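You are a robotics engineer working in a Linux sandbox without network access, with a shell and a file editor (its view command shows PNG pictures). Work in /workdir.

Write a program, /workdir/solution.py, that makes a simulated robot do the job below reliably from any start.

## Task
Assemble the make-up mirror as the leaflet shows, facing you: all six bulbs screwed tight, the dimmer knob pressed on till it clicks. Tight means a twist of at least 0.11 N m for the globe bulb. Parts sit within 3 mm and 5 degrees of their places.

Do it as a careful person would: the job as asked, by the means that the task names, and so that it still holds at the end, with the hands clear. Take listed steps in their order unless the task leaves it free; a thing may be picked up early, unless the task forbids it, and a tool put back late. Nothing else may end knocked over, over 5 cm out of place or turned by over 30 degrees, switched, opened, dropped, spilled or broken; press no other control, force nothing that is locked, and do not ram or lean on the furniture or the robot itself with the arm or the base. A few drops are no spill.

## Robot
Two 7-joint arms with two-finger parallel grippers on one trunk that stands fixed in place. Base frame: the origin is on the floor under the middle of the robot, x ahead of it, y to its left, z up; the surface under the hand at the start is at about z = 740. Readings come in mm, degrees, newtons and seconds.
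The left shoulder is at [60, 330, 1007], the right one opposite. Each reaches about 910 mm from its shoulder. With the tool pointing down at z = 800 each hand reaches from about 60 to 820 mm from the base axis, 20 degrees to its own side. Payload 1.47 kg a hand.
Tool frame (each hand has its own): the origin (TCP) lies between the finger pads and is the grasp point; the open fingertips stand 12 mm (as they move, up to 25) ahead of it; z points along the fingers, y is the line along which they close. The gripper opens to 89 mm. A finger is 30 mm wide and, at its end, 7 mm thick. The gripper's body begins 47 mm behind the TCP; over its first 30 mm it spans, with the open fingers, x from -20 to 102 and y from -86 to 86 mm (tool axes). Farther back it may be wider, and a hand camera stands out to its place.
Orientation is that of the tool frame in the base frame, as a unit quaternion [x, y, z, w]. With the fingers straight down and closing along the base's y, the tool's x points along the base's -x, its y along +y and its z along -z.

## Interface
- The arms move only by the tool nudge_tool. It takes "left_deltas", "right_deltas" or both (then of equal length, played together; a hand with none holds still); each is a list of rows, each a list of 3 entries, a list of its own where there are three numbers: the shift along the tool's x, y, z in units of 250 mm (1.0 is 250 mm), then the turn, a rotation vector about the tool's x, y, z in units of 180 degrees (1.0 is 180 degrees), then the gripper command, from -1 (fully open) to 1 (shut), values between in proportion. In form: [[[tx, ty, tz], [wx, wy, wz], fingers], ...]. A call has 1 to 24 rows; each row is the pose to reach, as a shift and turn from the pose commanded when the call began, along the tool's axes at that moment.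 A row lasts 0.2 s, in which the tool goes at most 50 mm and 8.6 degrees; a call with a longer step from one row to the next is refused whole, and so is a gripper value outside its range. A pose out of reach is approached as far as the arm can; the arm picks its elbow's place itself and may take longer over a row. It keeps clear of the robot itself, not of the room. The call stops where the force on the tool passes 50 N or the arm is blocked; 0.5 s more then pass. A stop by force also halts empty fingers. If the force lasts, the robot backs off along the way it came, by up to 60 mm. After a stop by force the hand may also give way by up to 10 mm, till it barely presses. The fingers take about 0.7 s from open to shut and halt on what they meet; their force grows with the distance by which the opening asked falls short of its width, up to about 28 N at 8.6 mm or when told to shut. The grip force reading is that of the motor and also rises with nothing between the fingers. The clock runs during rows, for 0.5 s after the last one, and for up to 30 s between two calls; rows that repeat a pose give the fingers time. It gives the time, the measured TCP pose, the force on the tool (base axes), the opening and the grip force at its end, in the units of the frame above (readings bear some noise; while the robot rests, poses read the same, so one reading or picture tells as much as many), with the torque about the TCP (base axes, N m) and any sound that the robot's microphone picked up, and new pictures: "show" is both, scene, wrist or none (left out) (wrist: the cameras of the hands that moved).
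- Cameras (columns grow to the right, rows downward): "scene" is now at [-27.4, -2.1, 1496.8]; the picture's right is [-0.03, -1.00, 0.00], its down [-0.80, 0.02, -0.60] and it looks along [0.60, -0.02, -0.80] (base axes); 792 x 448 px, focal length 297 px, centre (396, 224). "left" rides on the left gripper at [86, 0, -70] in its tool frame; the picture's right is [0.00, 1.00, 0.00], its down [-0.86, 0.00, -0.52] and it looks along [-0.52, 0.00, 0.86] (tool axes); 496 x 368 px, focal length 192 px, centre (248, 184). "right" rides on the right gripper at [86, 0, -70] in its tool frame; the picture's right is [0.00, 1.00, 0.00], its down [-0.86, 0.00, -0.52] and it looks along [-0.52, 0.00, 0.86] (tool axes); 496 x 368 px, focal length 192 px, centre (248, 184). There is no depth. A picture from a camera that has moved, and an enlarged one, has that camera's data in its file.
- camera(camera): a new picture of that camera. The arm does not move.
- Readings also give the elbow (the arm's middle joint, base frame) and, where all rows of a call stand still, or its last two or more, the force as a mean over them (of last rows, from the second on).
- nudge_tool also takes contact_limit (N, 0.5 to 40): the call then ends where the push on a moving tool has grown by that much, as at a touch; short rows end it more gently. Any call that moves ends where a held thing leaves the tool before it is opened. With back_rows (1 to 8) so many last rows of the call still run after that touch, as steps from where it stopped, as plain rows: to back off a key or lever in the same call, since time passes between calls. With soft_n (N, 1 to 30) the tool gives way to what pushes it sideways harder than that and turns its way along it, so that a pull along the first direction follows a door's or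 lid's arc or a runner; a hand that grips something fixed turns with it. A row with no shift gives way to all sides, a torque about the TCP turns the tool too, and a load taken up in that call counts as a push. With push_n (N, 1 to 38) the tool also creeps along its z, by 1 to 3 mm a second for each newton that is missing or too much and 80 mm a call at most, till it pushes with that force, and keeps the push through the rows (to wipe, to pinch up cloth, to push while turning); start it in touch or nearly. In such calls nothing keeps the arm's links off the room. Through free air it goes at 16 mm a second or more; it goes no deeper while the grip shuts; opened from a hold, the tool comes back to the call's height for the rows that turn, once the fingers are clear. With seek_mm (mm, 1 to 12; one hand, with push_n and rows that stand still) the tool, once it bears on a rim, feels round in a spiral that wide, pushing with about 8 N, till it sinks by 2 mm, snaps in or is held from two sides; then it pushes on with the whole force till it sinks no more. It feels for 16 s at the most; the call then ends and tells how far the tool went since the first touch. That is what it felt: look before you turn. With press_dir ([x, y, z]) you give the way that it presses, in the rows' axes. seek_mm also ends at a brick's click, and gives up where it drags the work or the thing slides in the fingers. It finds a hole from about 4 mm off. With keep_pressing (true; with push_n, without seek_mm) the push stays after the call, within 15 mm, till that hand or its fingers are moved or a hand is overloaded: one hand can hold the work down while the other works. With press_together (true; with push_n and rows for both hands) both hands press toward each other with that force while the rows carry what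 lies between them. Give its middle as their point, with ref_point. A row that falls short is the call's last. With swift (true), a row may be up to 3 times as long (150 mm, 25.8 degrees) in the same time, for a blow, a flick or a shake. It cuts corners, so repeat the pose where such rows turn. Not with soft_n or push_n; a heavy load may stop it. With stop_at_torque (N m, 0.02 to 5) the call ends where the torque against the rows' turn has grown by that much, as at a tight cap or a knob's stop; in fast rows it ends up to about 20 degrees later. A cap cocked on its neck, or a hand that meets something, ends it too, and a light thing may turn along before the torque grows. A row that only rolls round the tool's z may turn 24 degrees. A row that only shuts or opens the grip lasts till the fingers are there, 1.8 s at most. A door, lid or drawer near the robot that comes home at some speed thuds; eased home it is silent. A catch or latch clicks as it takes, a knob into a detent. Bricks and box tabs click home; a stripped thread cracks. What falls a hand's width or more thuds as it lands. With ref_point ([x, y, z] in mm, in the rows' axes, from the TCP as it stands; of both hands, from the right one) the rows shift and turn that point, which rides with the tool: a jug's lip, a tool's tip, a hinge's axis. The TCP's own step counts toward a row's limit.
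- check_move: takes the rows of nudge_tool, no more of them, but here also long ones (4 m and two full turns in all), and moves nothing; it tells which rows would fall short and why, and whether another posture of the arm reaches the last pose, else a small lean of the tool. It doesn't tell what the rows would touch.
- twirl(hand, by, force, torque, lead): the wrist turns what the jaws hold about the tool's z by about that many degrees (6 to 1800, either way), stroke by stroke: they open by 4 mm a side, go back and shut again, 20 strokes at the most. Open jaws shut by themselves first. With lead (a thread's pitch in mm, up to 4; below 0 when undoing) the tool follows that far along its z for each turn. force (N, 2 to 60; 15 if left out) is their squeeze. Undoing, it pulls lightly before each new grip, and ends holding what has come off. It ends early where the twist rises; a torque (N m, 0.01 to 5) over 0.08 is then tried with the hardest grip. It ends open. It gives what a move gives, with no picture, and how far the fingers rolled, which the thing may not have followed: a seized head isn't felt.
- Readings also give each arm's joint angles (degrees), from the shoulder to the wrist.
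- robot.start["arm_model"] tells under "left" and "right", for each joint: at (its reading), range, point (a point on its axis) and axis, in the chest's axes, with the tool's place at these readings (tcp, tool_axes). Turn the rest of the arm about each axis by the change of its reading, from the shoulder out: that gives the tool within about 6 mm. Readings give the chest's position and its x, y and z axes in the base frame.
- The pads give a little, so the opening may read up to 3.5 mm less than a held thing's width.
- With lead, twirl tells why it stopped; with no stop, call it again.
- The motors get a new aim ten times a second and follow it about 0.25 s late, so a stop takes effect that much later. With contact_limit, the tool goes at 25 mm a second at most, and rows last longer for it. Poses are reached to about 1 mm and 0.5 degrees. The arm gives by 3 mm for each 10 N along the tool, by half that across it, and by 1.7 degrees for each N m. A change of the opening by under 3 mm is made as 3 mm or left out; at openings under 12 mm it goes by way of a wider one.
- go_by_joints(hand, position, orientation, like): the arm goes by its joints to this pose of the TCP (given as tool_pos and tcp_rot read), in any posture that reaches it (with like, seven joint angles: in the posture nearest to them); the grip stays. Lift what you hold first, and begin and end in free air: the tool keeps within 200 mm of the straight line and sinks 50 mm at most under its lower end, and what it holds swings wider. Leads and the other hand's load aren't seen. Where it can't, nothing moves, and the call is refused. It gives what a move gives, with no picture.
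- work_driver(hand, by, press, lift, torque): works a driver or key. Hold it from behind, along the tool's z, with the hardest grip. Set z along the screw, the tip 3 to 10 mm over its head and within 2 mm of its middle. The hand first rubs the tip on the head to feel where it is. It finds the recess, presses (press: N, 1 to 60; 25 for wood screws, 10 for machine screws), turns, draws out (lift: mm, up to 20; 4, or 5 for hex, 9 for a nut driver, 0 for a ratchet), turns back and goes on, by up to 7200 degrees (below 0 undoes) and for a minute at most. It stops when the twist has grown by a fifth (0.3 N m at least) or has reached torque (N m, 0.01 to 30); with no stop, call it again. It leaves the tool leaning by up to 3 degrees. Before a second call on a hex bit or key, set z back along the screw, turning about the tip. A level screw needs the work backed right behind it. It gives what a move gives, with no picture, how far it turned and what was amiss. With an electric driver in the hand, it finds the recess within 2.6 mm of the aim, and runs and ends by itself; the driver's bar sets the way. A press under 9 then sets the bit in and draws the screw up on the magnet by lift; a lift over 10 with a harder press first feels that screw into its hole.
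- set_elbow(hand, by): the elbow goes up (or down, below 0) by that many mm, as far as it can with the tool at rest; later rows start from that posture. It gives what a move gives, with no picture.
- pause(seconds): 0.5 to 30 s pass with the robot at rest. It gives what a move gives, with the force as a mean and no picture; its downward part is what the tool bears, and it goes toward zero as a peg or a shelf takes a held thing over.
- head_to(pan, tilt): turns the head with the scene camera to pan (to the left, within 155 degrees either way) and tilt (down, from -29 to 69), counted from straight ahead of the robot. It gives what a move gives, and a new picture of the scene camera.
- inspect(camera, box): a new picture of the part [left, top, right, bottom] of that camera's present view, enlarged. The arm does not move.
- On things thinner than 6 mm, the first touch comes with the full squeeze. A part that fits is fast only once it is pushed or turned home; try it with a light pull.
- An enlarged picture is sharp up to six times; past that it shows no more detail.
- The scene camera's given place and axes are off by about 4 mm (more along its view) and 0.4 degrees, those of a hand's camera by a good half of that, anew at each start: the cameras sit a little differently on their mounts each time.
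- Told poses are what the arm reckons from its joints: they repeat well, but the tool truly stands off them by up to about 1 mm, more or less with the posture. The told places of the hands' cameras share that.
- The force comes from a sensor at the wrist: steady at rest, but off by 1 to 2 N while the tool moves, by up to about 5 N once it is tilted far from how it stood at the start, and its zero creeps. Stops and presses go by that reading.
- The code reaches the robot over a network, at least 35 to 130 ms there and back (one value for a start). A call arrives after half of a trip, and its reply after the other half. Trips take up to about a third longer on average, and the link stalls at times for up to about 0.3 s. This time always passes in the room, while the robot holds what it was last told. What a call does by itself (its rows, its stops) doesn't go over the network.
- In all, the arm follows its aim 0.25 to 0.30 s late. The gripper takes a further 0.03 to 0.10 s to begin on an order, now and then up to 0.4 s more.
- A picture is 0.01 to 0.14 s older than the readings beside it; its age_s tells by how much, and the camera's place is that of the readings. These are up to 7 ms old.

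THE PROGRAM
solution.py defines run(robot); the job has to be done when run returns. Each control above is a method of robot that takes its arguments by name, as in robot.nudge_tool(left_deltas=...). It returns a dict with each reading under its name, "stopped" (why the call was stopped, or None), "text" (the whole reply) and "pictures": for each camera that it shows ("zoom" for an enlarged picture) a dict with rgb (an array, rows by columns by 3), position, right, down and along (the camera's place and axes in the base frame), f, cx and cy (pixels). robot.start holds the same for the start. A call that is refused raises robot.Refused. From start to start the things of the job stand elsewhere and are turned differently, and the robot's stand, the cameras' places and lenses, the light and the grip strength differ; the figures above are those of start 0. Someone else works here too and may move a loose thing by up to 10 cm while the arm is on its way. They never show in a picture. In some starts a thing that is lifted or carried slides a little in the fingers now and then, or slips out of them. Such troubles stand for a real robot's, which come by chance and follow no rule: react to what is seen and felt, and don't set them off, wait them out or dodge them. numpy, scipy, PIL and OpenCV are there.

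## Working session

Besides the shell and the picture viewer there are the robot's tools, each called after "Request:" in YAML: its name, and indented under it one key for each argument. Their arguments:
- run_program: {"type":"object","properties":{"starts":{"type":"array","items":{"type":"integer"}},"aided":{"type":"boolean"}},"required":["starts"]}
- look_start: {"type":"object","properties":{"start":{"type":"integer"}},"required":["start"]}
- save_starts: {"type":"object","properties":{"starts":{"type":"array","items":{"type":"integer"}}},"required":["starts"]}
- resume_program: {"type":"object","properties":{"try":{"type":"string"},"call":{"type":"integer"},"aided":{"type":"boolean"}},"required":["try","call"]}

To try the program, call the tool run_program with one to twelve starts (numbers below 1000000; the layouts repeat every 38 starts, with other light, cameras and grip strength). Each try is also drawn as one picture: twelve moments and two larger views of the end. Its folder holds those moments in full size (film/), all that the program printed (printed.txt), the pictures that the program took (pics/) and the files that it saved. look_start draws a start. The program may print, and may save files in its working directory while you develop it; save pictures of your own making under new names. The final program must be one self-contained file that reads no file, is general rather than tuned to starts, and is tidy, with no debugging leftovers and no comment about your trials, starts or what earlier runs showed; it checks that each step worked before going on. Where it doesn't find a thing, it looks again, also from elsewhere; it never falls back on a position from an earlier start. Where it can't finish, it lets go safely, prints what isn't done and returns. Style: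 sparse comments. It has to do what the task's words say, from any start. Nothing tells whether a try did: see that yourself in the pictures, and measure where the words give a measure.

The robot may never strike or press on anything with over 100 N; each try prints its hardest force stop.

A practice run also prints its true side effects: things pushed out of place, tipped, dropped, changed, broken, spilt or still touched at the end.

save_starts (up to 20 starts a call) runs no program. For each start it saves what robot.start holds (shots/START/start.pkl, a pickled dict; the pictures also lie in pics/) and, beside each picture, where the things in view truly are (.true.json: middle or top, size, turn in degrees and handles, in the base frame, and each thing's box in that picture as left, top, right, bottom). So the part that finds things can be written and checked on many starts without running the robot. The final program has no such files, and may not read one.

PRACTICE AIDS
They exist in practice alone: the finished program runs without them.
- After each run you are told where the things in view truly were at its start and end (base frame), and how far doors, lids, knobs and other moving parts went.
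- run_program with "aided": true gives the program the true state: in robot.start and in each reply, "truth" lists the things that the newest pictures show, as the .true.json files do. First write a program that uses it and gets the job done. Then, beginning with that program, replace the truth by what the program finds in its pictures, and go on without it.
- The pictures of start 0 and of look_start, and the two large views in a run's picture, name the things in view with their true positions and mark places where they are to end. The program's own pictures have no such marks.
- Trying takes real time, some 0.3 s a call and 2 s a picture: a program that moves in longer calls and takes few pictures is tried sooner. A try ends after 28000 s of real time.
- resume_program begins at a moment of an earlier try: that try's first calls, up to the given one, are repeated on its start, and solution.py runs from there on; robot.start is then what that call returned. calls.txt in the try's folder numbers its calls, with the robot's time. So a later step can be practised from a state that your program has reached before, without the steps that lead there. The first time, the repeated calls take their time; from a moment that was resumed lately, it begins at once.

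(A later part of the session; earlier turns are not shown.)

```bash
cd /workdir && ls runs/007_start17 runs/006_start0; cut -c1-230 runs/007_start17/printed.txt | tail -42
```

```text
runs/006_start0:
calls.txt
film
film.png
pics
printed.txt
solution.py

runs/007_start17:
calls.txt
film
film.png
pics
printed.txt
solution.py
move t=106.1 left p=[414.4, 52.9, 847.0] F=[0.0, 0.0, 0.0] T=[0.01, 0.01, 0.0] op=51.7 gf=0.1 q=[19.5, 6.7, 18.7, 130.7, -3.2, 43.1, 40.5] el=[133.1, 285.9, 1291.9] 
move t=107.9 left p=[414.5, 53.3, 847.0] F=[0.0, 0.0, -0.1] T=[0.02, 0.0, -0.01] op=51.7 gf=0.0 q=[27.2, 6.4, 10.8, 130.9, -1.7, 42.8, 159.4] el=[130.0, 283.0, 1291.7] 
move t=109.5 left p=[414.2, 53.2, 847.2] F=[-0.5, -0.3, 0.4] T=[0.03, -0.04, 0.02] op=38.8 gf=22.8 q=[27.2, 6.3, 10.9, 131.0, -1.6, 42.8, 159.4] el=[129.9, 283.1, 1292.8] 
roll t=111.5 left p=[414.0, 53.2, 846.9] F=[-0.3, -0.3, 0.0] T=[0.02, -0.01, -0.01] op=38.8 gf=22.3 q=[24.8, 6.4, 13.3, 131.0, -2.1, 42.8, 119.5] el=[131.0, 284.0, 1292.1] 
roll t=114.4 left p=[413.9, 53.2, 846.7] F=[-0.1, -0.2, -0.1] T=[0.06, 0.03, -0.02] op=38.8 gf=22.9 q=[22.4, 6.5, 15.7, 130.9, -2.5, 42.9, 79.9] el=[132.1, 284.8, 1292.1] 
roll t=116.4 left p=[414.3, 52.9, 847.2] F=[0.1, 0.0, -0.2] T=[0.09, -0.06, 0.02] op=38.8 gf=23.2 q=[20.1, 6.6, 18.2, 130.8, -3.5, 43.0, 40.6] el=[132.9, 286.2, 1292.1] 
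   TRUTH bulb {'centre': [415.0, 53.0, 828.0], 'yaw': 149.0, 'tilt': 0, 'foot_top_z': [798.0, 859.0]}
move t=118.7 left p=[414.2, 53.0, 847.2] F=[-0.1, 0.0, -0.4] T=[0.0, 0.0, -0.01] op=52.4 gf=0.2 q=[19.9, 6.5, 18.2, 131.1, -2.9, 42.6, 40.0] el=[132.0, 287.2, 1293.0] 
move t=120.5 left p=[413.5, 53.6, 847.1] F=[-0.1, 0.0, -0.5] T=[0.01, 0.0, 0.0] op=52.4 gf=0.2 q=[27.6, 6.2, 10.6, 131.2, -1.9, 42.6, 159.8] el=[129.1, 282.9, 1293.1] 
move t=122.1 left p=[414.6, 53.4, 847.4] F=[0.0, -0.3, 0.1] T=[0.04, -0.01, 0.01] op=39.3 gf=22.9 q=[27.5, 6.2, 10.6, 131.1, -1.9, 42.6, 159.6] el=[129.1, 282.9, 1293.1] 
roll t=124.0 left p=[414.2, 53.3, 847.1] F=[0.2, 0.5, 0.0] T=[0.04, -0.02, 0.01] op=39.3 gf=22.7 q=[25.1, 6.3, 13.0, 131.2, -2.1, 42.5, 119.5] el=[129.9, 284.0, 1293.0] 
roll t=126.0 left p=[414.2, 53.4, 846.7] F=[-0.2, -0.3, -0.3] T=[0.04, -0.06, -0.02] op=39.3 gf=22.8 q=[22.7, 6.4, 15.4, 131.2, -2.3, 42.5, 79.8] el=[131.0, 285.0, 1293.1] 
roll t=128.8 left p=[413.6, 53.7, 846.6] F=[-0.2, -0.2, 0.1] T=[0.04, 0.01, -0.02] op=39.3 gf=22.8 q=[20.2, 6.4, 17.8, 131.2, -2.7, 42.7, 39.9] el=[132.0, 285.9, 1293.0] 
   TRUTH bulb {'centre': [413.0, 54.0, 827.0], 'yaw': 28.0, 'tilt': 0, 'foot_top_z': [797.0, 857.0]}
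move t=131.1 left p=[413.9, 53.6, 846.9] F=[-0.2, -0.2, -0.1] T=[0.02, -0.03, 0.0] op=51.7 gf=0.1 q=[20.2, 6.5, 17.8, 131.1, -2.7, 42.8, 39.9] el=[131.9, 286.1, 1291.9] 
move t=132.9 left p=[414.0, 53.6, 846.7] F=[-0.4, 0.0, 0.0] T=[0.0, -0.06, -0.01] op=51.7 gf=0.1 q=[27.9, 6.2, 10.2, 131.2, -1.7, 42.5, 159.4] el=[129.2, 282.8, 1293.0] 
move t=134.5 left p=[413.7, 53.3, 846.9] F=[-0.3, 0.0, 0.0] T=[0.0, -0.05, -0.01] op=39.3 gf=22.7 q=[27.9, 6.2, 10.3, 131.3, -1.7, 42.5, 159.4] el=[129.2, 282.8, 1293.0] 
roll t=136.3 left p=[414.2, 52.9, 846.7] F=[-0.3, -0.1, 0.0] T=[0.02, -0.02, -0.01] op=39.3 gf=23.2 q=[25.4, 6.3, 12.7, 131.2, -2.0, 42.4, 119.4] el=[130.1, 284.1, 1292.9] 
roll t=139.0 left p=[413.8, 53.2, 846.6] F=[-0.5, -0.4, 0.0] T=[0.07, -0.03, -0.03] op=39.3 gf=22.8 q=[23.0, 6.3, 15.1, 131.2, -2.2, 42.5, 79.5] el=[131.1, 285.0, 1293.0] 
roll t=140.8 left p=[413.9, 53.1, 847.1] F=[-0.1, 0.1, 0.0] T=[0.03, -0.02, -0.02] op=39.3 gf=22.8 q=[20.6, 6.5, 17.5, 131.0, -2.8, 42.9, 40.0] el=[132.0, 285.9, 1292.1] 
   TRUTH bulb {'centre': [415.0, 54.0, 827.0], 'yaw': -92.0, 'tilt': 0, 'foot_top_z': [796.0, 857.0]}
move t=143.1 left p=[413.8, 53.1, 846.9] F=[-0.1, 0.0, 0.0] T=[0.0, -0.02, 0.0] op=51.7 gf=0.0 q=[20.6, 6.5, 17.5, 131.0, -2.8, 42.9, 40.0] el=[132.0, 285.9, 1292.1] 
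move t=144.9 left p=[414.0, 53.7, 847.4] F=[-0.1, -0.3, -0.2] T=[0.03, -0.01, -0.01] op=51.7 gf=0.0 q=[28.1, 6.1, 9.9, 131.2, -1.4, 42.6, 159.1] el=[129.1, 282.9, 1293.1] 
move t=146.5 left p=[414.1, 53.5, 847.8] F=[0.4, -0.1, 0.6] T=[0.03, 0.0, -0.01] op=38.8 gf=23.0 q=[28.0, 6.1, 10.0, 131.2, -1.4, 42.6, 159.0] el=[129.1, 282.9, 1293.1] 
roll t=148.5 left p=[414.3, 53.5, 847.5] F=[0.0, 0.2, 0.0] T=[0.01, -0.07, -0.02] op=38.8 gf=22.8 q=[25.6, 6.3, 12.3, 131.1, -1.7, 42.7, 119.1] el=[129.9, 284.0, 1293.1] 
roll t=150.6 left p=[414.5, 53.4, 847.1] F=[-0.4, -0.2, 0.0] T=[0.02, -0.04, -0.01] op=38.8 gf=23.1 q=[23.2, 6.5, 14.8, 130.9, -2.1, 42.9, 79.4] el=[131.9, 284.9, 1292.0] 
roll t=152.6 left p=[414.7, 53.4, 846.7] F=[-0.4, 0.0, 0.0] T=[0.0, -0.05, -0.01] op=38.8 gf=23.1 q=[20.8, 6.7, 17.3, 130.8, -2.7, 43.0, 39.8] el=[133.1, 285.9, 1292.0] 
   TRUTH bulb {'centre': [415.0, 53.0, 825.0], 'yaw': 148.0, 'tilt': 0, 'foot_top_z': [794.0, 855.0]}
move t=154.1 left p=[414.7, 53.4, 846.7] F=[-0.3, 0.1, -0.1] T=[-0.02, -0.04, 0.01] op=52.4 gf=0.1 q=[20.8, 6.7, 17.3, 130.8, -2.7, 43.0, 39.8] el=[133.1, 285.9, 1292.0] 
move t=155.9 left p=[414.0, 53.2, 847.3] F=[-0.4, -0.5, -0.2] T=[0.07, -0.04, -0.01] op=52.4 gf=0.1 q=[28.3, 6.2, 9.7, 131.1, -1.4, 42.7, 159.2] el=[129.0, 283.1, 1293.0] 
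move t=157.5 left p=[414.0, 53.7, 847.0] F=[-0.3, -0.3, 0.1] T=[0.04, -0.01, -0.01] op=39.3 gf=22.6 q=[28.3, 6.2, 9.7, 131.1, -1.4, 42.7, 159.1] el=[129.0, 283.1, 1293.0] 
roll t=159.6 left p=[414.4, 53.4, 846.7] F=[0.1, -0.1, -0.2] T=[0.0, -0.06, -0.02] op=39.3 gf=22.5 q=[25.9, 6.4, 12.2, 130.9, -1.8, 42.8, 119.2] el=[130.9, 282.9, 1292.1] 
roll t=162.2 left p=[413.7, 53.5, 846.6] F=[-0.3, -0.1, -0.2] T=[0.02, 0.0, -0.01] op=39.3 gf=22.9 q=[23.5, 6.5, 14.6, 131.0, -2.3, 42.9, 79.7] el=[131.0, 284.8, 1292.1] 
roll t=164.2 left p=[413.9, 53.5, 847.2] F=[0.5, 0.7, 0.0] T=[0.05, -0.03, 0.02] op=39.3 gf=22.9 q=[21.1, 6.5, 17.1, 130.9, -3.2, 43.1, 40.5] el=[132.1, 286.1, 1291.8] 
   TRUTH bulb {'centre': [414.0, 54.0, 825.0], 'yaw': 28.0, 'tilt': 0, 'foot_top_z': [794.0, 855.0]}
move t=166.5 left p=[414.0, 53.0, 846.9] F=[-0.2, 0.0, -0.1] T=[-0.01, -0.02, 0.0] op=51.7 gf=0.1 q=[21.0, 6.5, 17.1, 131.1, -2.6, 42.6, 39.9] el=[132.1, 286.1, 1291.8] 
move t=168.3 left p=[414.2, 53.6, 847.6] F=[0.3, 0.0, -0.4] T=[0.02, 0.04, 0.0] op=51.7 gf=0.1 q=[28.5, 6.1, 9.6, 131.2, -1.7, 42.6, 159.4] el=[129.1, 283.0, 1293.0] 
move t=169.9 left p=[414.1, 53.1, 847.2] F=[-0.3, 0.0, -0.2] T=[-0.01, -0.03, 0.0] op=39.3 gf=22.6 q=[28.5, 6.2, 9.6, 131.1, -1.8, 42.6, 159.4] el=[129.1, 283.0, 1293.0] 
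roll t=171.9 left p=[413.7, 53.1, 847.0] F=[0.0, 0.1, -0.1] T=[-0.01, 0.0, -0.01] op=39.3 gf=23.0 q=[26.1, 6.2, 12.0, 131.3, -2.0, 42.4, 119.5] el=[129.8, 283.9, 1293.0] 
roll t=174.6 left p=[414.1, 53.1, 846.8] F=[-0.7, -0.8, -0.3] T=[0.02, -0.01, -0.02] op=39.3 gf=22.9 q=[23.6, 6.4, 14.5, 131.2, -2.1, 42.5, 79.4] el=[130.9, 285.1, 1293.0] 
roll t=176.2 left p=[414.0, 53.4, 847.1] F=[0.1, 1.2, -0.1] T=[-0.05, 0.08, -0.15] op=39.3 gf=23.3 q=[21.9, 6.4, 16.2, 131.2, -2.6, 42.6, 51.0] el=[130.9, 286.1, 1293.0] stopped in row 5 (left hand): the torque grew by the amount 
   TRUTH bulb {'centre': [415.0, 54.0, 824.0], 'yaw': -81.0, 'tilt': 0, 'foot_top_z': [793.0, 854.0]}
```

```bash
cd /workdir && wc -l src/*.py dev/*.py && cat src/a_math.py src/b_arm.py
```

```text
    98 src/a_math.py
   373 src/b_arm.py
   276 src/c_picture.py
   101 src/d_parts.py
   164 src/e_find.py
   256 src/f_bench.py
   106 src/g_job.py
   147 src/h_foot.py
    99 src/i_frame.py
    77 dev/dbg.py
     3 dev/e10.py
    14 dev/e11.py
    12 dev/e12.py
    42 dev/e8.py
    38 dev/e9.py
    42 dev/fake.py
    64 dev/geo.py
     8 dev/geo2.py
    15 dev/geo3.py
    20 dev/k0.py
    23 dev/k1.py
     7 dev/off.py
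    17 dev/rect.py
    11 dev/sheet.py
    10 dev/t.py
    14 dev/t1.py
    22 dev/t2.py
     7 dev/t3.py
    25 dev/t4.py
    13 dev/t5.py
     6 dev/t6.py
    10 dev/tab.py
    16 dev/top.py
    77 dev/vt.py
    48 dev/x0.py
    72 dev/x1.py
  2333 total
"""Assembles the make-up mirror: foot, knob, dish, frame, then six bulbs."""
import cv2
import numpy as np
from scipy.spatial.transform import Rotation

X, Y, Z = np.eye(3)
TABLE = 740.0


class Trouble(Exception):
    """A step did not work out."""


class Cramped(Trouble):
    """There is no room or reach for a move."""


class Slipped(Trouble):
    """A held thing left the fingers."""


# ---------------------------------------------------------------- geometry

def norm(v):
    return np.linalg.norm(v, axis=-1)


def unit(v):
    v = np.asarray(v, float)
    return v / np.maximum(norm(v), 1e-9)[..., None]


def wrap(degrees, period=360):
    return (degrees + period / 2) % period - period / 2


def angle(a, b):
    return np.degrees(np.arccos(np.clip(unit(a) @ unit(b), -1, 1)))


def pose(position=(0, 0, 0), rotation=np.eye(3)):
    T = np.eye(4)
    T[:3, :3], T[:3, 3] = rotation, position
    return T


def shift(*v):
    return pose(np.ravel(v))


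def turn(axis, degrees, about=(0, 0, 0)):
    R = Rotation.from_rotvec(unit(axis) * np.radians(degrees)).as_matrix()
    return pose(about - R @ about, R)


def twist(v):
    """Pose from a shift in mm and a rotation vector in degrees."""
    return pose(v[:3], Rotation.from_rotvec(v[3:], degrees=True).as_matrix())


def pointing(position, z, x):
    z = unit(z)
    x = unit(x - z * (x @ z))
    return pose(position, np.column_stack([x, np.cross(z, x), z]))


def flat(x, y, z, yaw):
    return shift(x, y, z) @ turn(Z, yaw)


def heading(degrees):
    return turn(Z, degrees)[:3, 0]


def yaw_of(T):
    return np.degrees(np.arctan2(T[1, 0], T[0, 0]))


def inv(T):
    return np.linalg.inv(T)


def apply(T, points):
    return np.asarray(points, float) @ T[:3, :3].T + T[:3, 3]


def rotvec(R):
    return Rotation.from_matrix(R[..., :3, :3]).as_rotvec(degrees=True)


def between(poses, step, swing):
    """Poses along straight lines through the given ones, without the first."""
    out = []
    for A, B in zip(poses, poses[1:]):
        w, d = rotvec(inv(A) @ B), B[:3, 3] - A[:3, 3]
        n = int(np.ceil(max(norm(d) / step, norm(w) / swing, 1e-3)))
        out += [shift(d * s) @ A @ twist(np.r_[0, 0, 0, w * s]) for s in np.arange(1, n + 1) / n]
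    return out


# ---------------------------------------------------------------- the room and the arms

def tip_depth(width):
    return np.interp(width, [0, 18, 48, 70, 89], [24, 25, 23, 18.5, 12])


def hand_balls(width):
    """Spheres (x, y, z, radius) in the tool frame that stand for the hand."""
    tip, half = tip_depth(width), width / 2
    knuckle = np.array([np.interp(width, [18, 48, 89], v) for v in ([50, 62, 76], [-46, -54, -68])])
    root = np.array([half + 12, tip - 48])
    finger = [(x, half + 3.5, tip - 3.5, 3.6) for x in (-12, -4, 4, 12)]
    finger += [(x, half + 6.5, tip - back, 6.6) for x in (-9.5, 0, 9.5) for back in (15, 27, 39)]
    finger += [(0, *(root + (knuckle - root) * s), 12) for s in (0, .5, 1)]
    finger += [(0, 50, -80, 14), (4, 28, -71, 25), (4, 24, -105, 30)]
    body = [(4, 0, -71, 25), (0, 0, -135, 42), (90, 0, -80, 21), (60, 0, -100, 20), (-42, 0, -100, 20)]
    return np.array(finger + [(x, -y, z, r) for x, y, z, r in finger] + body)


def as_balls(shape):
    rows = []
    for T, half, rounding in shape:
        half = (half[0], *half)[-3:]
        r = min(half)
        ticks = [np.linspace(r - h, h - r, 1 + int(np.ceil((h - r) / 14))) for h in half]
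        rows += [(*p, r + rounding) for p in apply(T, np.stack(np.meshgrid(*ticks), -1).reshape(-1, 3))]
    return np.array(rows)


class Room:
    """Named obstacles, each a list of (pose, half sizes, rounding): boxes or, with two sizes, cylinders."""

    def __init__(self):
        self.things = {'mast': [(shift(-80, 0, 1100), (90, 70, 500), 0)],
                       'table': [(shift(0, 0, TABLE - 500), (2000, 2000, 500), 0)]}

    def clearance(self, centres, radii, skip=(), extra=()):
        """The smallest gap between each set of spheres and the obstacles."""
        gap = np.full(centres.shape[:-2], 200.0)
        points = centres.reshape(-1, 3).astype('f4')
        if not len(points):
            return gap
        low, high = points.min(0) - 150, points.max(0) + 150
        boxes = [b for name, bs in self.things.items() if name not in skip for b in bs]
        for T, half, radius in boxes + list(extra):
            span = np.abs(T[:3, :3]) @ (half[0], *half)[-3:] + radius
            if np.any(T[:3, 3] + span < low) or np.any(T[:3, 3] - span > high):
                continue
            B = inv(T).astype('f4')
            d = np.abs(B[:3, :3] @ points.T + B[:3, 3:])
            d = (d if len(half) == 3 else np.stack([np.hypot(d[0], d[1]), d[2]])) - np.array(half, 'f4')[:, None]
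            d = np.sqrt((np.maximum(d, 0) ** 2).sum(0)) + np.minimum(d.max(0), 0)
            gap = np.minimum(gap, (d.reshape(centres.shape[:-1]) - radii).min(-1) - radius)
        return gap

    def hand_clearance(self, poses, balls, skip=()):
        poses = np.asarray(poses)
        centres = balls[:, :3] @ np.swapaxes(poses[..., :3, :3], -1, -2) + poses[..., None, :3, 3]
        return self.clearance(centres, balls[:, 3], skip)


class Chain:
    """Kinematics of one arm, for many postures at once."""

    RADII = np.array([70, 62, 60, 58, 58, 58, 55, 50, 48, 46, 46, 46, 45, 44, 42])

    def __init__(self, model, chest):
        self.zero, self.limits = np.radians(model['at']), np.radians(model['range'])
        self.points = apply(chest, model['point'])
        self.axes = unit(model['axis']) @ chest[:3, :3].T
        self.tool = chest @ pose(model['tcp'], Rotation.from_matrix(np.array(model['tool_axes']).T).as_matrix())
        self.skew = np.array([np.cross(np.eye(3), a) for a in self.axes])
        self.skew2 = self.skew @ self.skew

    def forward(self, q):
        n = len(q)
        R, t = np.tile(np.eye(3), (n, 1, 1)), np.zeros((n, 3))
        points, axes = np.empty((n, 7, 3)), np.empty((n, 7, 3))
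        sin, cos = np.sin(q - self.zero)[..., None, None], np.cos(q - self.zero)[..., None, None]
        for i in range(7):
            points[:, i], axes[:, i] = R @ self.points[i] + t, R @ self.axes[i]
            R = R @ (np.eye(3) + sin[:, i] * self.skew[i] + (1 - cos[:, i]) * self.skew2[i])
            t = points[:, i] - R @ self.points[i]
        T = np.zeros((n, 4, 4))
        T[:, :3, :3], T[:, :3, 3], T[:, 3, 3] = R, t, 1
        return T @ self.tool, points, axes

    def step(self, q, goal, damping=1e-5):
        T, points, axes = self.forward(q)
        J = np.concatenate([np.cross(axes, T[:, None, :3, 3] - points) / 1000, axes], 2)
        E = goal[..., :3, :3] @ T[:, :3, :3].transpose(0, 2, 1)
        w = (E[:, [2, 0, 1], [1, 2, 0]] - E[:, [1, 2, 0], [2, 0, 1]]) / 2
        w = unit(w) * np.arctan2(norm(w), (np.trace(E, axis1=1, axis2=2) - 1) / 2)[:, None]
        e = np.c_[(goal[..., :3, 3] - T[:, :3, 3]) / 1000, w]
        dq = (J @ np.linalg.solve(J.transpose(0, 2, 1) @ J + damping * np.eye(6), e[..., None]))[..., 0]
        dq /= np.maximum(1, np.abs(dq).max(1, keepdims=True) / .5)
        return q + dq, norm(e * [1000, 1000, 1000, 100, 100, 100])

    def margin(self, q):
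        room = np.degrees(np.minimum(q - self.limits[:, 0], self.limits[:, 1] - q))
        room[..., 3] = np.minimum(room[..., 3], np.degrees(q[..., 3]) - 28)
        return room.min(-1)

    def solve(self, goal, seeds):
        q = seeds
        for i in range(24):
            q, error = self.step(q, goal, 1e-3 if i < 14 else 1e-6)
        q = wrap(q, 2 * np.pi)
        return q[(error < .2) & (self.margin(q) > 0)]

    def follow(self, q, poses):
        """Postures that the arm passes along these poses, and the worst miss."""
        path, worst = [q], np.zeros(len(q))
        for T in poses:
            for _ in range(3):
                q, error = self.step(q, T)
            path.append(q)
            worst = np.maximum(worst, error)
        return np.stack(path, 1), worst

    def links(self, q):
        """Tool poses and the centres of spheres that stand for the arm."""
        T, p, a = self.forward(q.reshape(-1, 7))
        shoulder, upper, elbow, wrist, flange, z = p[:, 1], p[:, 2], p[:, 3], p[:, 4], p[:, 6], T[:, :3, 2]
        fore = a[:, 4] * np.sign(((elbow - wrist) * a[:, 4]).sum(1))[:, None]
        centres = np.stack([shoulder, shoulder * .67 + upper * .33, shoulder * .33 + upper * .67,
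                            upper * .5 + elbow * .5, elbow + 45 * a[:, 3], elbow - 45 * a[:, 3],
                            wrist + 280 * fore, wrist + 200 * fore, wrist + 120 * fore, wrist + 50 * fore,
                            wrist + 40 * a[:, 5], wrist - 40 * a[:, 5],
                            flange - 105 * z, flange - 65 * z, flange - 25 * z], 1)
        return T.reshape(*q.shape[:-1], 4, 4), centres.reshape(*q.shape[:-1], -1, 3)


class Arm:
    """One arm with its hand and camera."""

    def __init__(self, job, side):
        self.job, self.side, self.room = job, side, job.room
        self.sign = 1 if side == 'left' else -1
        start = job.robot.start
        self.chain = Chain(start['arm_model'][side], pose(start['chest position'], np.array(start['chest axes']).T))
        self.width = self.reading('opening')
        self.held, self.grasp = None, np.eye(4)
        self.bias = np.zeros(3)
        self.bias = start['pictures'][side]['position'] - apply(self.pose, (86, 0, -70))
        self.camera = Camera(job, side, lambda: self.pose)
        self.other = None

    def reading(self, name):
        return np.array(self.job.state[f'{self.side}_{name}'], float)

    @property
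    def pose(self):
        return pose(self.reading('tool_pos') + self.bias, Rotation.from_quat(self.reading('tcp_rot')).as_matrix())

    @property
    def joints(self):
        return np.radians(self.reading('joint angles'))

    @property
    def opening(self):
        return float(self.reading('opening'))

    def balls(self, width=None):
        width = max(self.width, self.opening) if width is None else width
        if not self.held:
            return hand_balls(width)
        load = as_balls(SHAPES[self.held.split()[0]])
        return np.vstack([hand_balls(width), np.c_[apply(inv(self.grasp), load[:, :3]), load[:, 3]]])

    @property
    def load(self):
        """The pose of the held thing."""
        return self.pose @ inv(self.grasp)

    def strain(self, poses):
        """A rough cost for poses near the end of the arm's reach."""
        poses = np.asarray(poses)
        stretch = norm(poses[..., :3, 3] - 269 * poses[..., :3, 2] - self.chain.points[1])
        return np.where(stretch > 725, np.inf, (np.maximum(0, stretch - 620) + np.maximum(0, 300 - stretch)) / 25)

    def as_obstacle(self):
        T, centres = self.chain.links(self.joints)
        hand = [(T @ shift(0, 0, -70), (20, 70, 45), 15), (T @ shift(70, 0, -85), (15, 0, 0), 22),
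                (T @ shift(0, 0, -5), (10, self.opening / 2 + 8, 22), 7)]
        return [(shift(c), (0, 0, 0), r) for c, r in zip(centres, Chain.RADII)] + hand

    def gaps(self, q, skip=(), width=None):
        """Clearance of the arm's links and of the hand in these postures."""
        T, centres = self.chain.links(q)
        balls, other = self.balls(width), self.other.as_obstacle()
        hand = balls[:, :3] @ np.swapaxes(T[..., :3, :3], -1, -2) + T[..., None, :3, 3]
        base = [(shift(*self.chain.points[0, :2], 850), (0, 0, 160), 75)]
        arm = np.minimum(self.room.clearance(centres[..., 1:, :], Chain.RADII[1:], (), other),
                         self.room.clearance(centres[..., 8:, :], Chain.RADII[8:], self.room.things, base))
        return arm, self.room.clearance(hand, balls[:, 3], skip, other + base)

    # -- plain moves

    def rows(self, steps, **options):
        fingers = float(np.clip(1 - 2 * self.width / 89, -1, 1))
        rows = [[(S[:3, 3] / 250).tolist(), (rotvec(S) / 180).tolist(), fingers] for S in steps]
        stopped = self.job.call('nudge_tool', **{f'{self.side}_deltas': rows}, **options)['stopped']
        if stopped and 'left the tool' in stopped:
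            raise Slipped('a thing slipped out of the fingers')
        return stopped

    def move(self, *poses, step=45, swing=8, settle=0, width=None, **options):
        """Goes along straight lines; tells whether a touch stopped it."""
        self.width = self.width if width is None else width
        path = between([self.pose, *poses], step, swing)
        path += path[-1:] * settle
        while path:
            back = inv(self.pose)
            if self.rows([back @ T for T in path[:24]], **options):
                if not options:
                    raise Trouble('the arm was stopped')
                return True
            if 'out of reach' in self.job.state['text']:
                raise Trouble('a pose was out of reach')
            path = path[24:]
        return False

    def roll(self, degrees, advance=0., pace=22, **options):
        """Rolls the hand about its z; tells whether something stopped it."""
        n = int(np.ceil(abs(degrees) / pace))
        shares = np.minimum(np.arange(1, n + 2) / n, 1)
        return bool(self.rows([shift(0, 0, advance * s) @ turn(Z, degrees * s) for s in shares], **options))

    def press(self, way, force, rows=2, **options):
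        self.rows([np.eye(4)] * rows, push_n=force, press_dir=(way @ self.pose[:3, :3]).tolist(), **options)

    def insert(self, goal, way, short, force=5, step=2):
        """Carries the held thing to a pose, feeling for the hole if it stops short; tells how far short it ends."""
        self.move(goal @ self.grasp, step=step, settle=1, contact_limit=2.5)
        if (goal - self.load)[:3, 3] @ way > short:
            self.press(way, force, seek_mm=4)
        return (goal - self.load)[:3, 3] @ way

    def grip(self, width):
        self.width = width
        self.rows([np.eye(4)])
        return self.opening

    def force(self):
        self.job.call('pause', seconds=.5)
        return self.reading('contact_force')

    # -- planned moves

    def rate(self, paths, misses, skip, width):
        """A cost in seconds for how cramped each joint path is."""
        cost = np.full(len(paths), np.inf)
        margin = self.chain.margin(paths).min(1)
        pace = np.degrees(np.abs(np.diff(paths, axis=1)).max((1, 2), initial=0))
        ok = (misses < .5) & (margin > 3) & (pace < 25)
        if ok.any():
            arm, hand = self.gaps(paths[ok], skip, width)
            arm = arm.min(1)
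            flipped = np.maximum(0, np.abs(paths[ok, -1, 4]) - 1.7) + np.maximum(0, .3 - paths[ok, -1, 5])
            flipped += 3 * np.maximum(0, paths[ok, :, 3].max(1) - 2.6)
            cost[ok] = (np.maximum(0, 18 - margin[ok]) ** 2 * .04 + np.maximum(0, 60 - arm) ** 2 * .004
                        + np.maximum(0, pace[ok] - 10) * .4 + 2.5 * flipped
                        + np.where((arm < 8) | (hand[:, 0] < 2), np.inf, 0))
        return cost

    def postures(self, poses, skip=(), width=None, count=48):
        """Postures at the first pose from which the arm can follow the rest, with costs."""
        rng = np.random.default_rng(count)
        seeds = np.radians(rng.uniform([-110, -50, -150, 40, -170, -60, -170], [110, 90, 150, 150, 170, 150, 170], (count, 7)))
        seeds[:count // 4] = self.joints + rng.normal(0, .3, (count // 4, 7))
        q = self.chain.solve(poses[0], seeds)
        if not len(q):
            return q, np.zeros(0)
        cost = self.rate(*self.chain.follow(q, between(poses, 30, 8)), skip, width)
        return q[np.isfinite(cost)], cost[np.isfinite(cost)]

    def passable(self, a, b, skip):
        """Whether going by the joints from postures a to b stays well clear."""
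        a, b = np.broadcast_arrays(a, b)
        s = np.linspace(0, 1, 15)
        paths = a[:, None] + (b - a)[:, None] * s[:, None]
        p = self.chain.forward(paths.reshape(-1, 7))[0][:, :3, 3].reshape(len(a), -1, 3)
        line = p[:, :1] + (p[:, -1:] - p[:, :1]) * s[:, None]
        ok = (norm(p - line).max(1) < 170) & (p[..., 2].min(1) > p[:, [0, -1], 2].min(1) - 35)
        if ok.any():
            clear = np.ones(ok.sum(), bool)
            for gap in self.gaps(paths[ok], skip):
                need = np.minimum(30, np.minimum(gap[:, :1] - 4 + 100 * s, gap[:, -1:] - 4 + 100 * (1 - s)))
                clear &= (gap >= need).all(1)
            ok[ok] = clear
        return ok

    def route(self, goal, skip):
        start, rng = self.joints, np.random.default_rng(1)
        if self.passable(start[None], goal[None], skip)[0]:
            return [goal]
        for spread in (.25, .5, .8):
            via = start + (goal - start) * rng.uniform(.25, .75, (120, 1)) + rng.normal(0, spread, (120, 7))
            via = via[self.chain.margin(via) > 10]
            via = via[np.minimum(*self.gaps(via, skip)) > 45]
            via = via[self.passable(start, via, skip)] if len(via) else via
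            via = via[self.passable(via, goal, skip)] if len(via) else via
            if len(via):
                return [via[np.argmin(np.abs(via - start).max(1) + np.abs(via - goal).max(1))], goal]
        return None

    def straight(self, poses, skip, width):
        """The cost of going on to these poses along straight lines from where the arm is."""
        lead = between([self.pose, poses[0]], 30, 8)
        path, miss = self.chain.follow(self.joints[None], lead + between(poses, 30, 8))
        gap = self.gaps(path[0, :len(lead) + 1], skip)[1]
        if gap.min() < min(20, gap[0] - 3, gap[-1] - 3):
            return np.inf
        return self.rate(path[:, 1:], miss, skip, width)[0] + .17 * len(lead)

    def plan(self, options, skip=(), width=None, enough=3):
        """Picks among (cost, poses): gives the total cost, the index and the postures to go by."""
        found, usable = [], 0
        order = sorted((i for i, o in enumerate(options) if np.isfinite(o[0])), key=lambda i: options[i][0])[:60]
        for count in (48, 200):
            for i in order:
                base, poses = options[i]
                if usable >= enough and base > min(f[0] for f in found) - 1 or usable >= 4 * enough:
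                    break
                q, cost = self.postures(poses, skip, width, count)
                cost = cost + base + 1 + np.degrees(np.abs(q - self.joints).max(1, initial=0)) / 50
                new = [(cost[k], i, q[k]) for k in np.argsort(cost)[:4]]
                direct = self.straight(poses, skip, width) if len(q) else np.inf
                new += [(base + direct, i, None)] if np.isfinite(direct) else []
                found, usable = found + new, usable + bool(new)
            for cost, i, q in sorted(found, key=lambda f: f[0])[:8]:
                way = [] if q is None else self.route(q, skip)
                if way is not None:
                    return cost, i, way
            found, usable = [], 0
        raise Cramped(f'the {self.side} arm finds no way there')

    def reach(self, options, skip=(), width=None, step=45, plan=None):
        """Goes to the first pose of the best option and gives that option's index."""
        _, index, way = plan or self.plan(options, skip, width)
        self.go(way)
        if not way or width not in (None, self.width):
            self.move(options[index][1][0], step=step, width=width, settle=1)
        return index

    def go(self, way, halvings=3):
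        for q in way:
            T = self.chain.forward(q[None])[0][0]
            try:
                stopped = self.job.call('go_by_joints', hand=self.side, position=T[:3, 3].tolist(),
                                        orientation=Rotation.from_matrix(T[:3, :3]).as_quat().tolist(),
                                        like=np.degrees(q).tolist())['stopped']
            except self.job.robot.Refused as refusal:
                if not halvings:
                    raise Trouble(f'a move was refused: {refusal}')
                stopped = self.go([(self.joints + q) / 2, q], halvings - 1)
            if stopped:
                raise (Slipped if 'left the tool' in stopped else Trouble)(stopped)

    def park(self):
        """Draws the arm back beside the table, out of the scene camera's view."""
        goal = np.radians([-8, -42, 0, 130, 0, 92, 0])
        if np.abs(self.joints - goal).max() > .3:
            way = self.route(goal, ())
            if way is None:
                raise Trouble(f'the {self.side} arm finds no way back')
            self.go(way)

    def travel(self, *poses, **options):
        self.reach([(0, poses)], **options)
```

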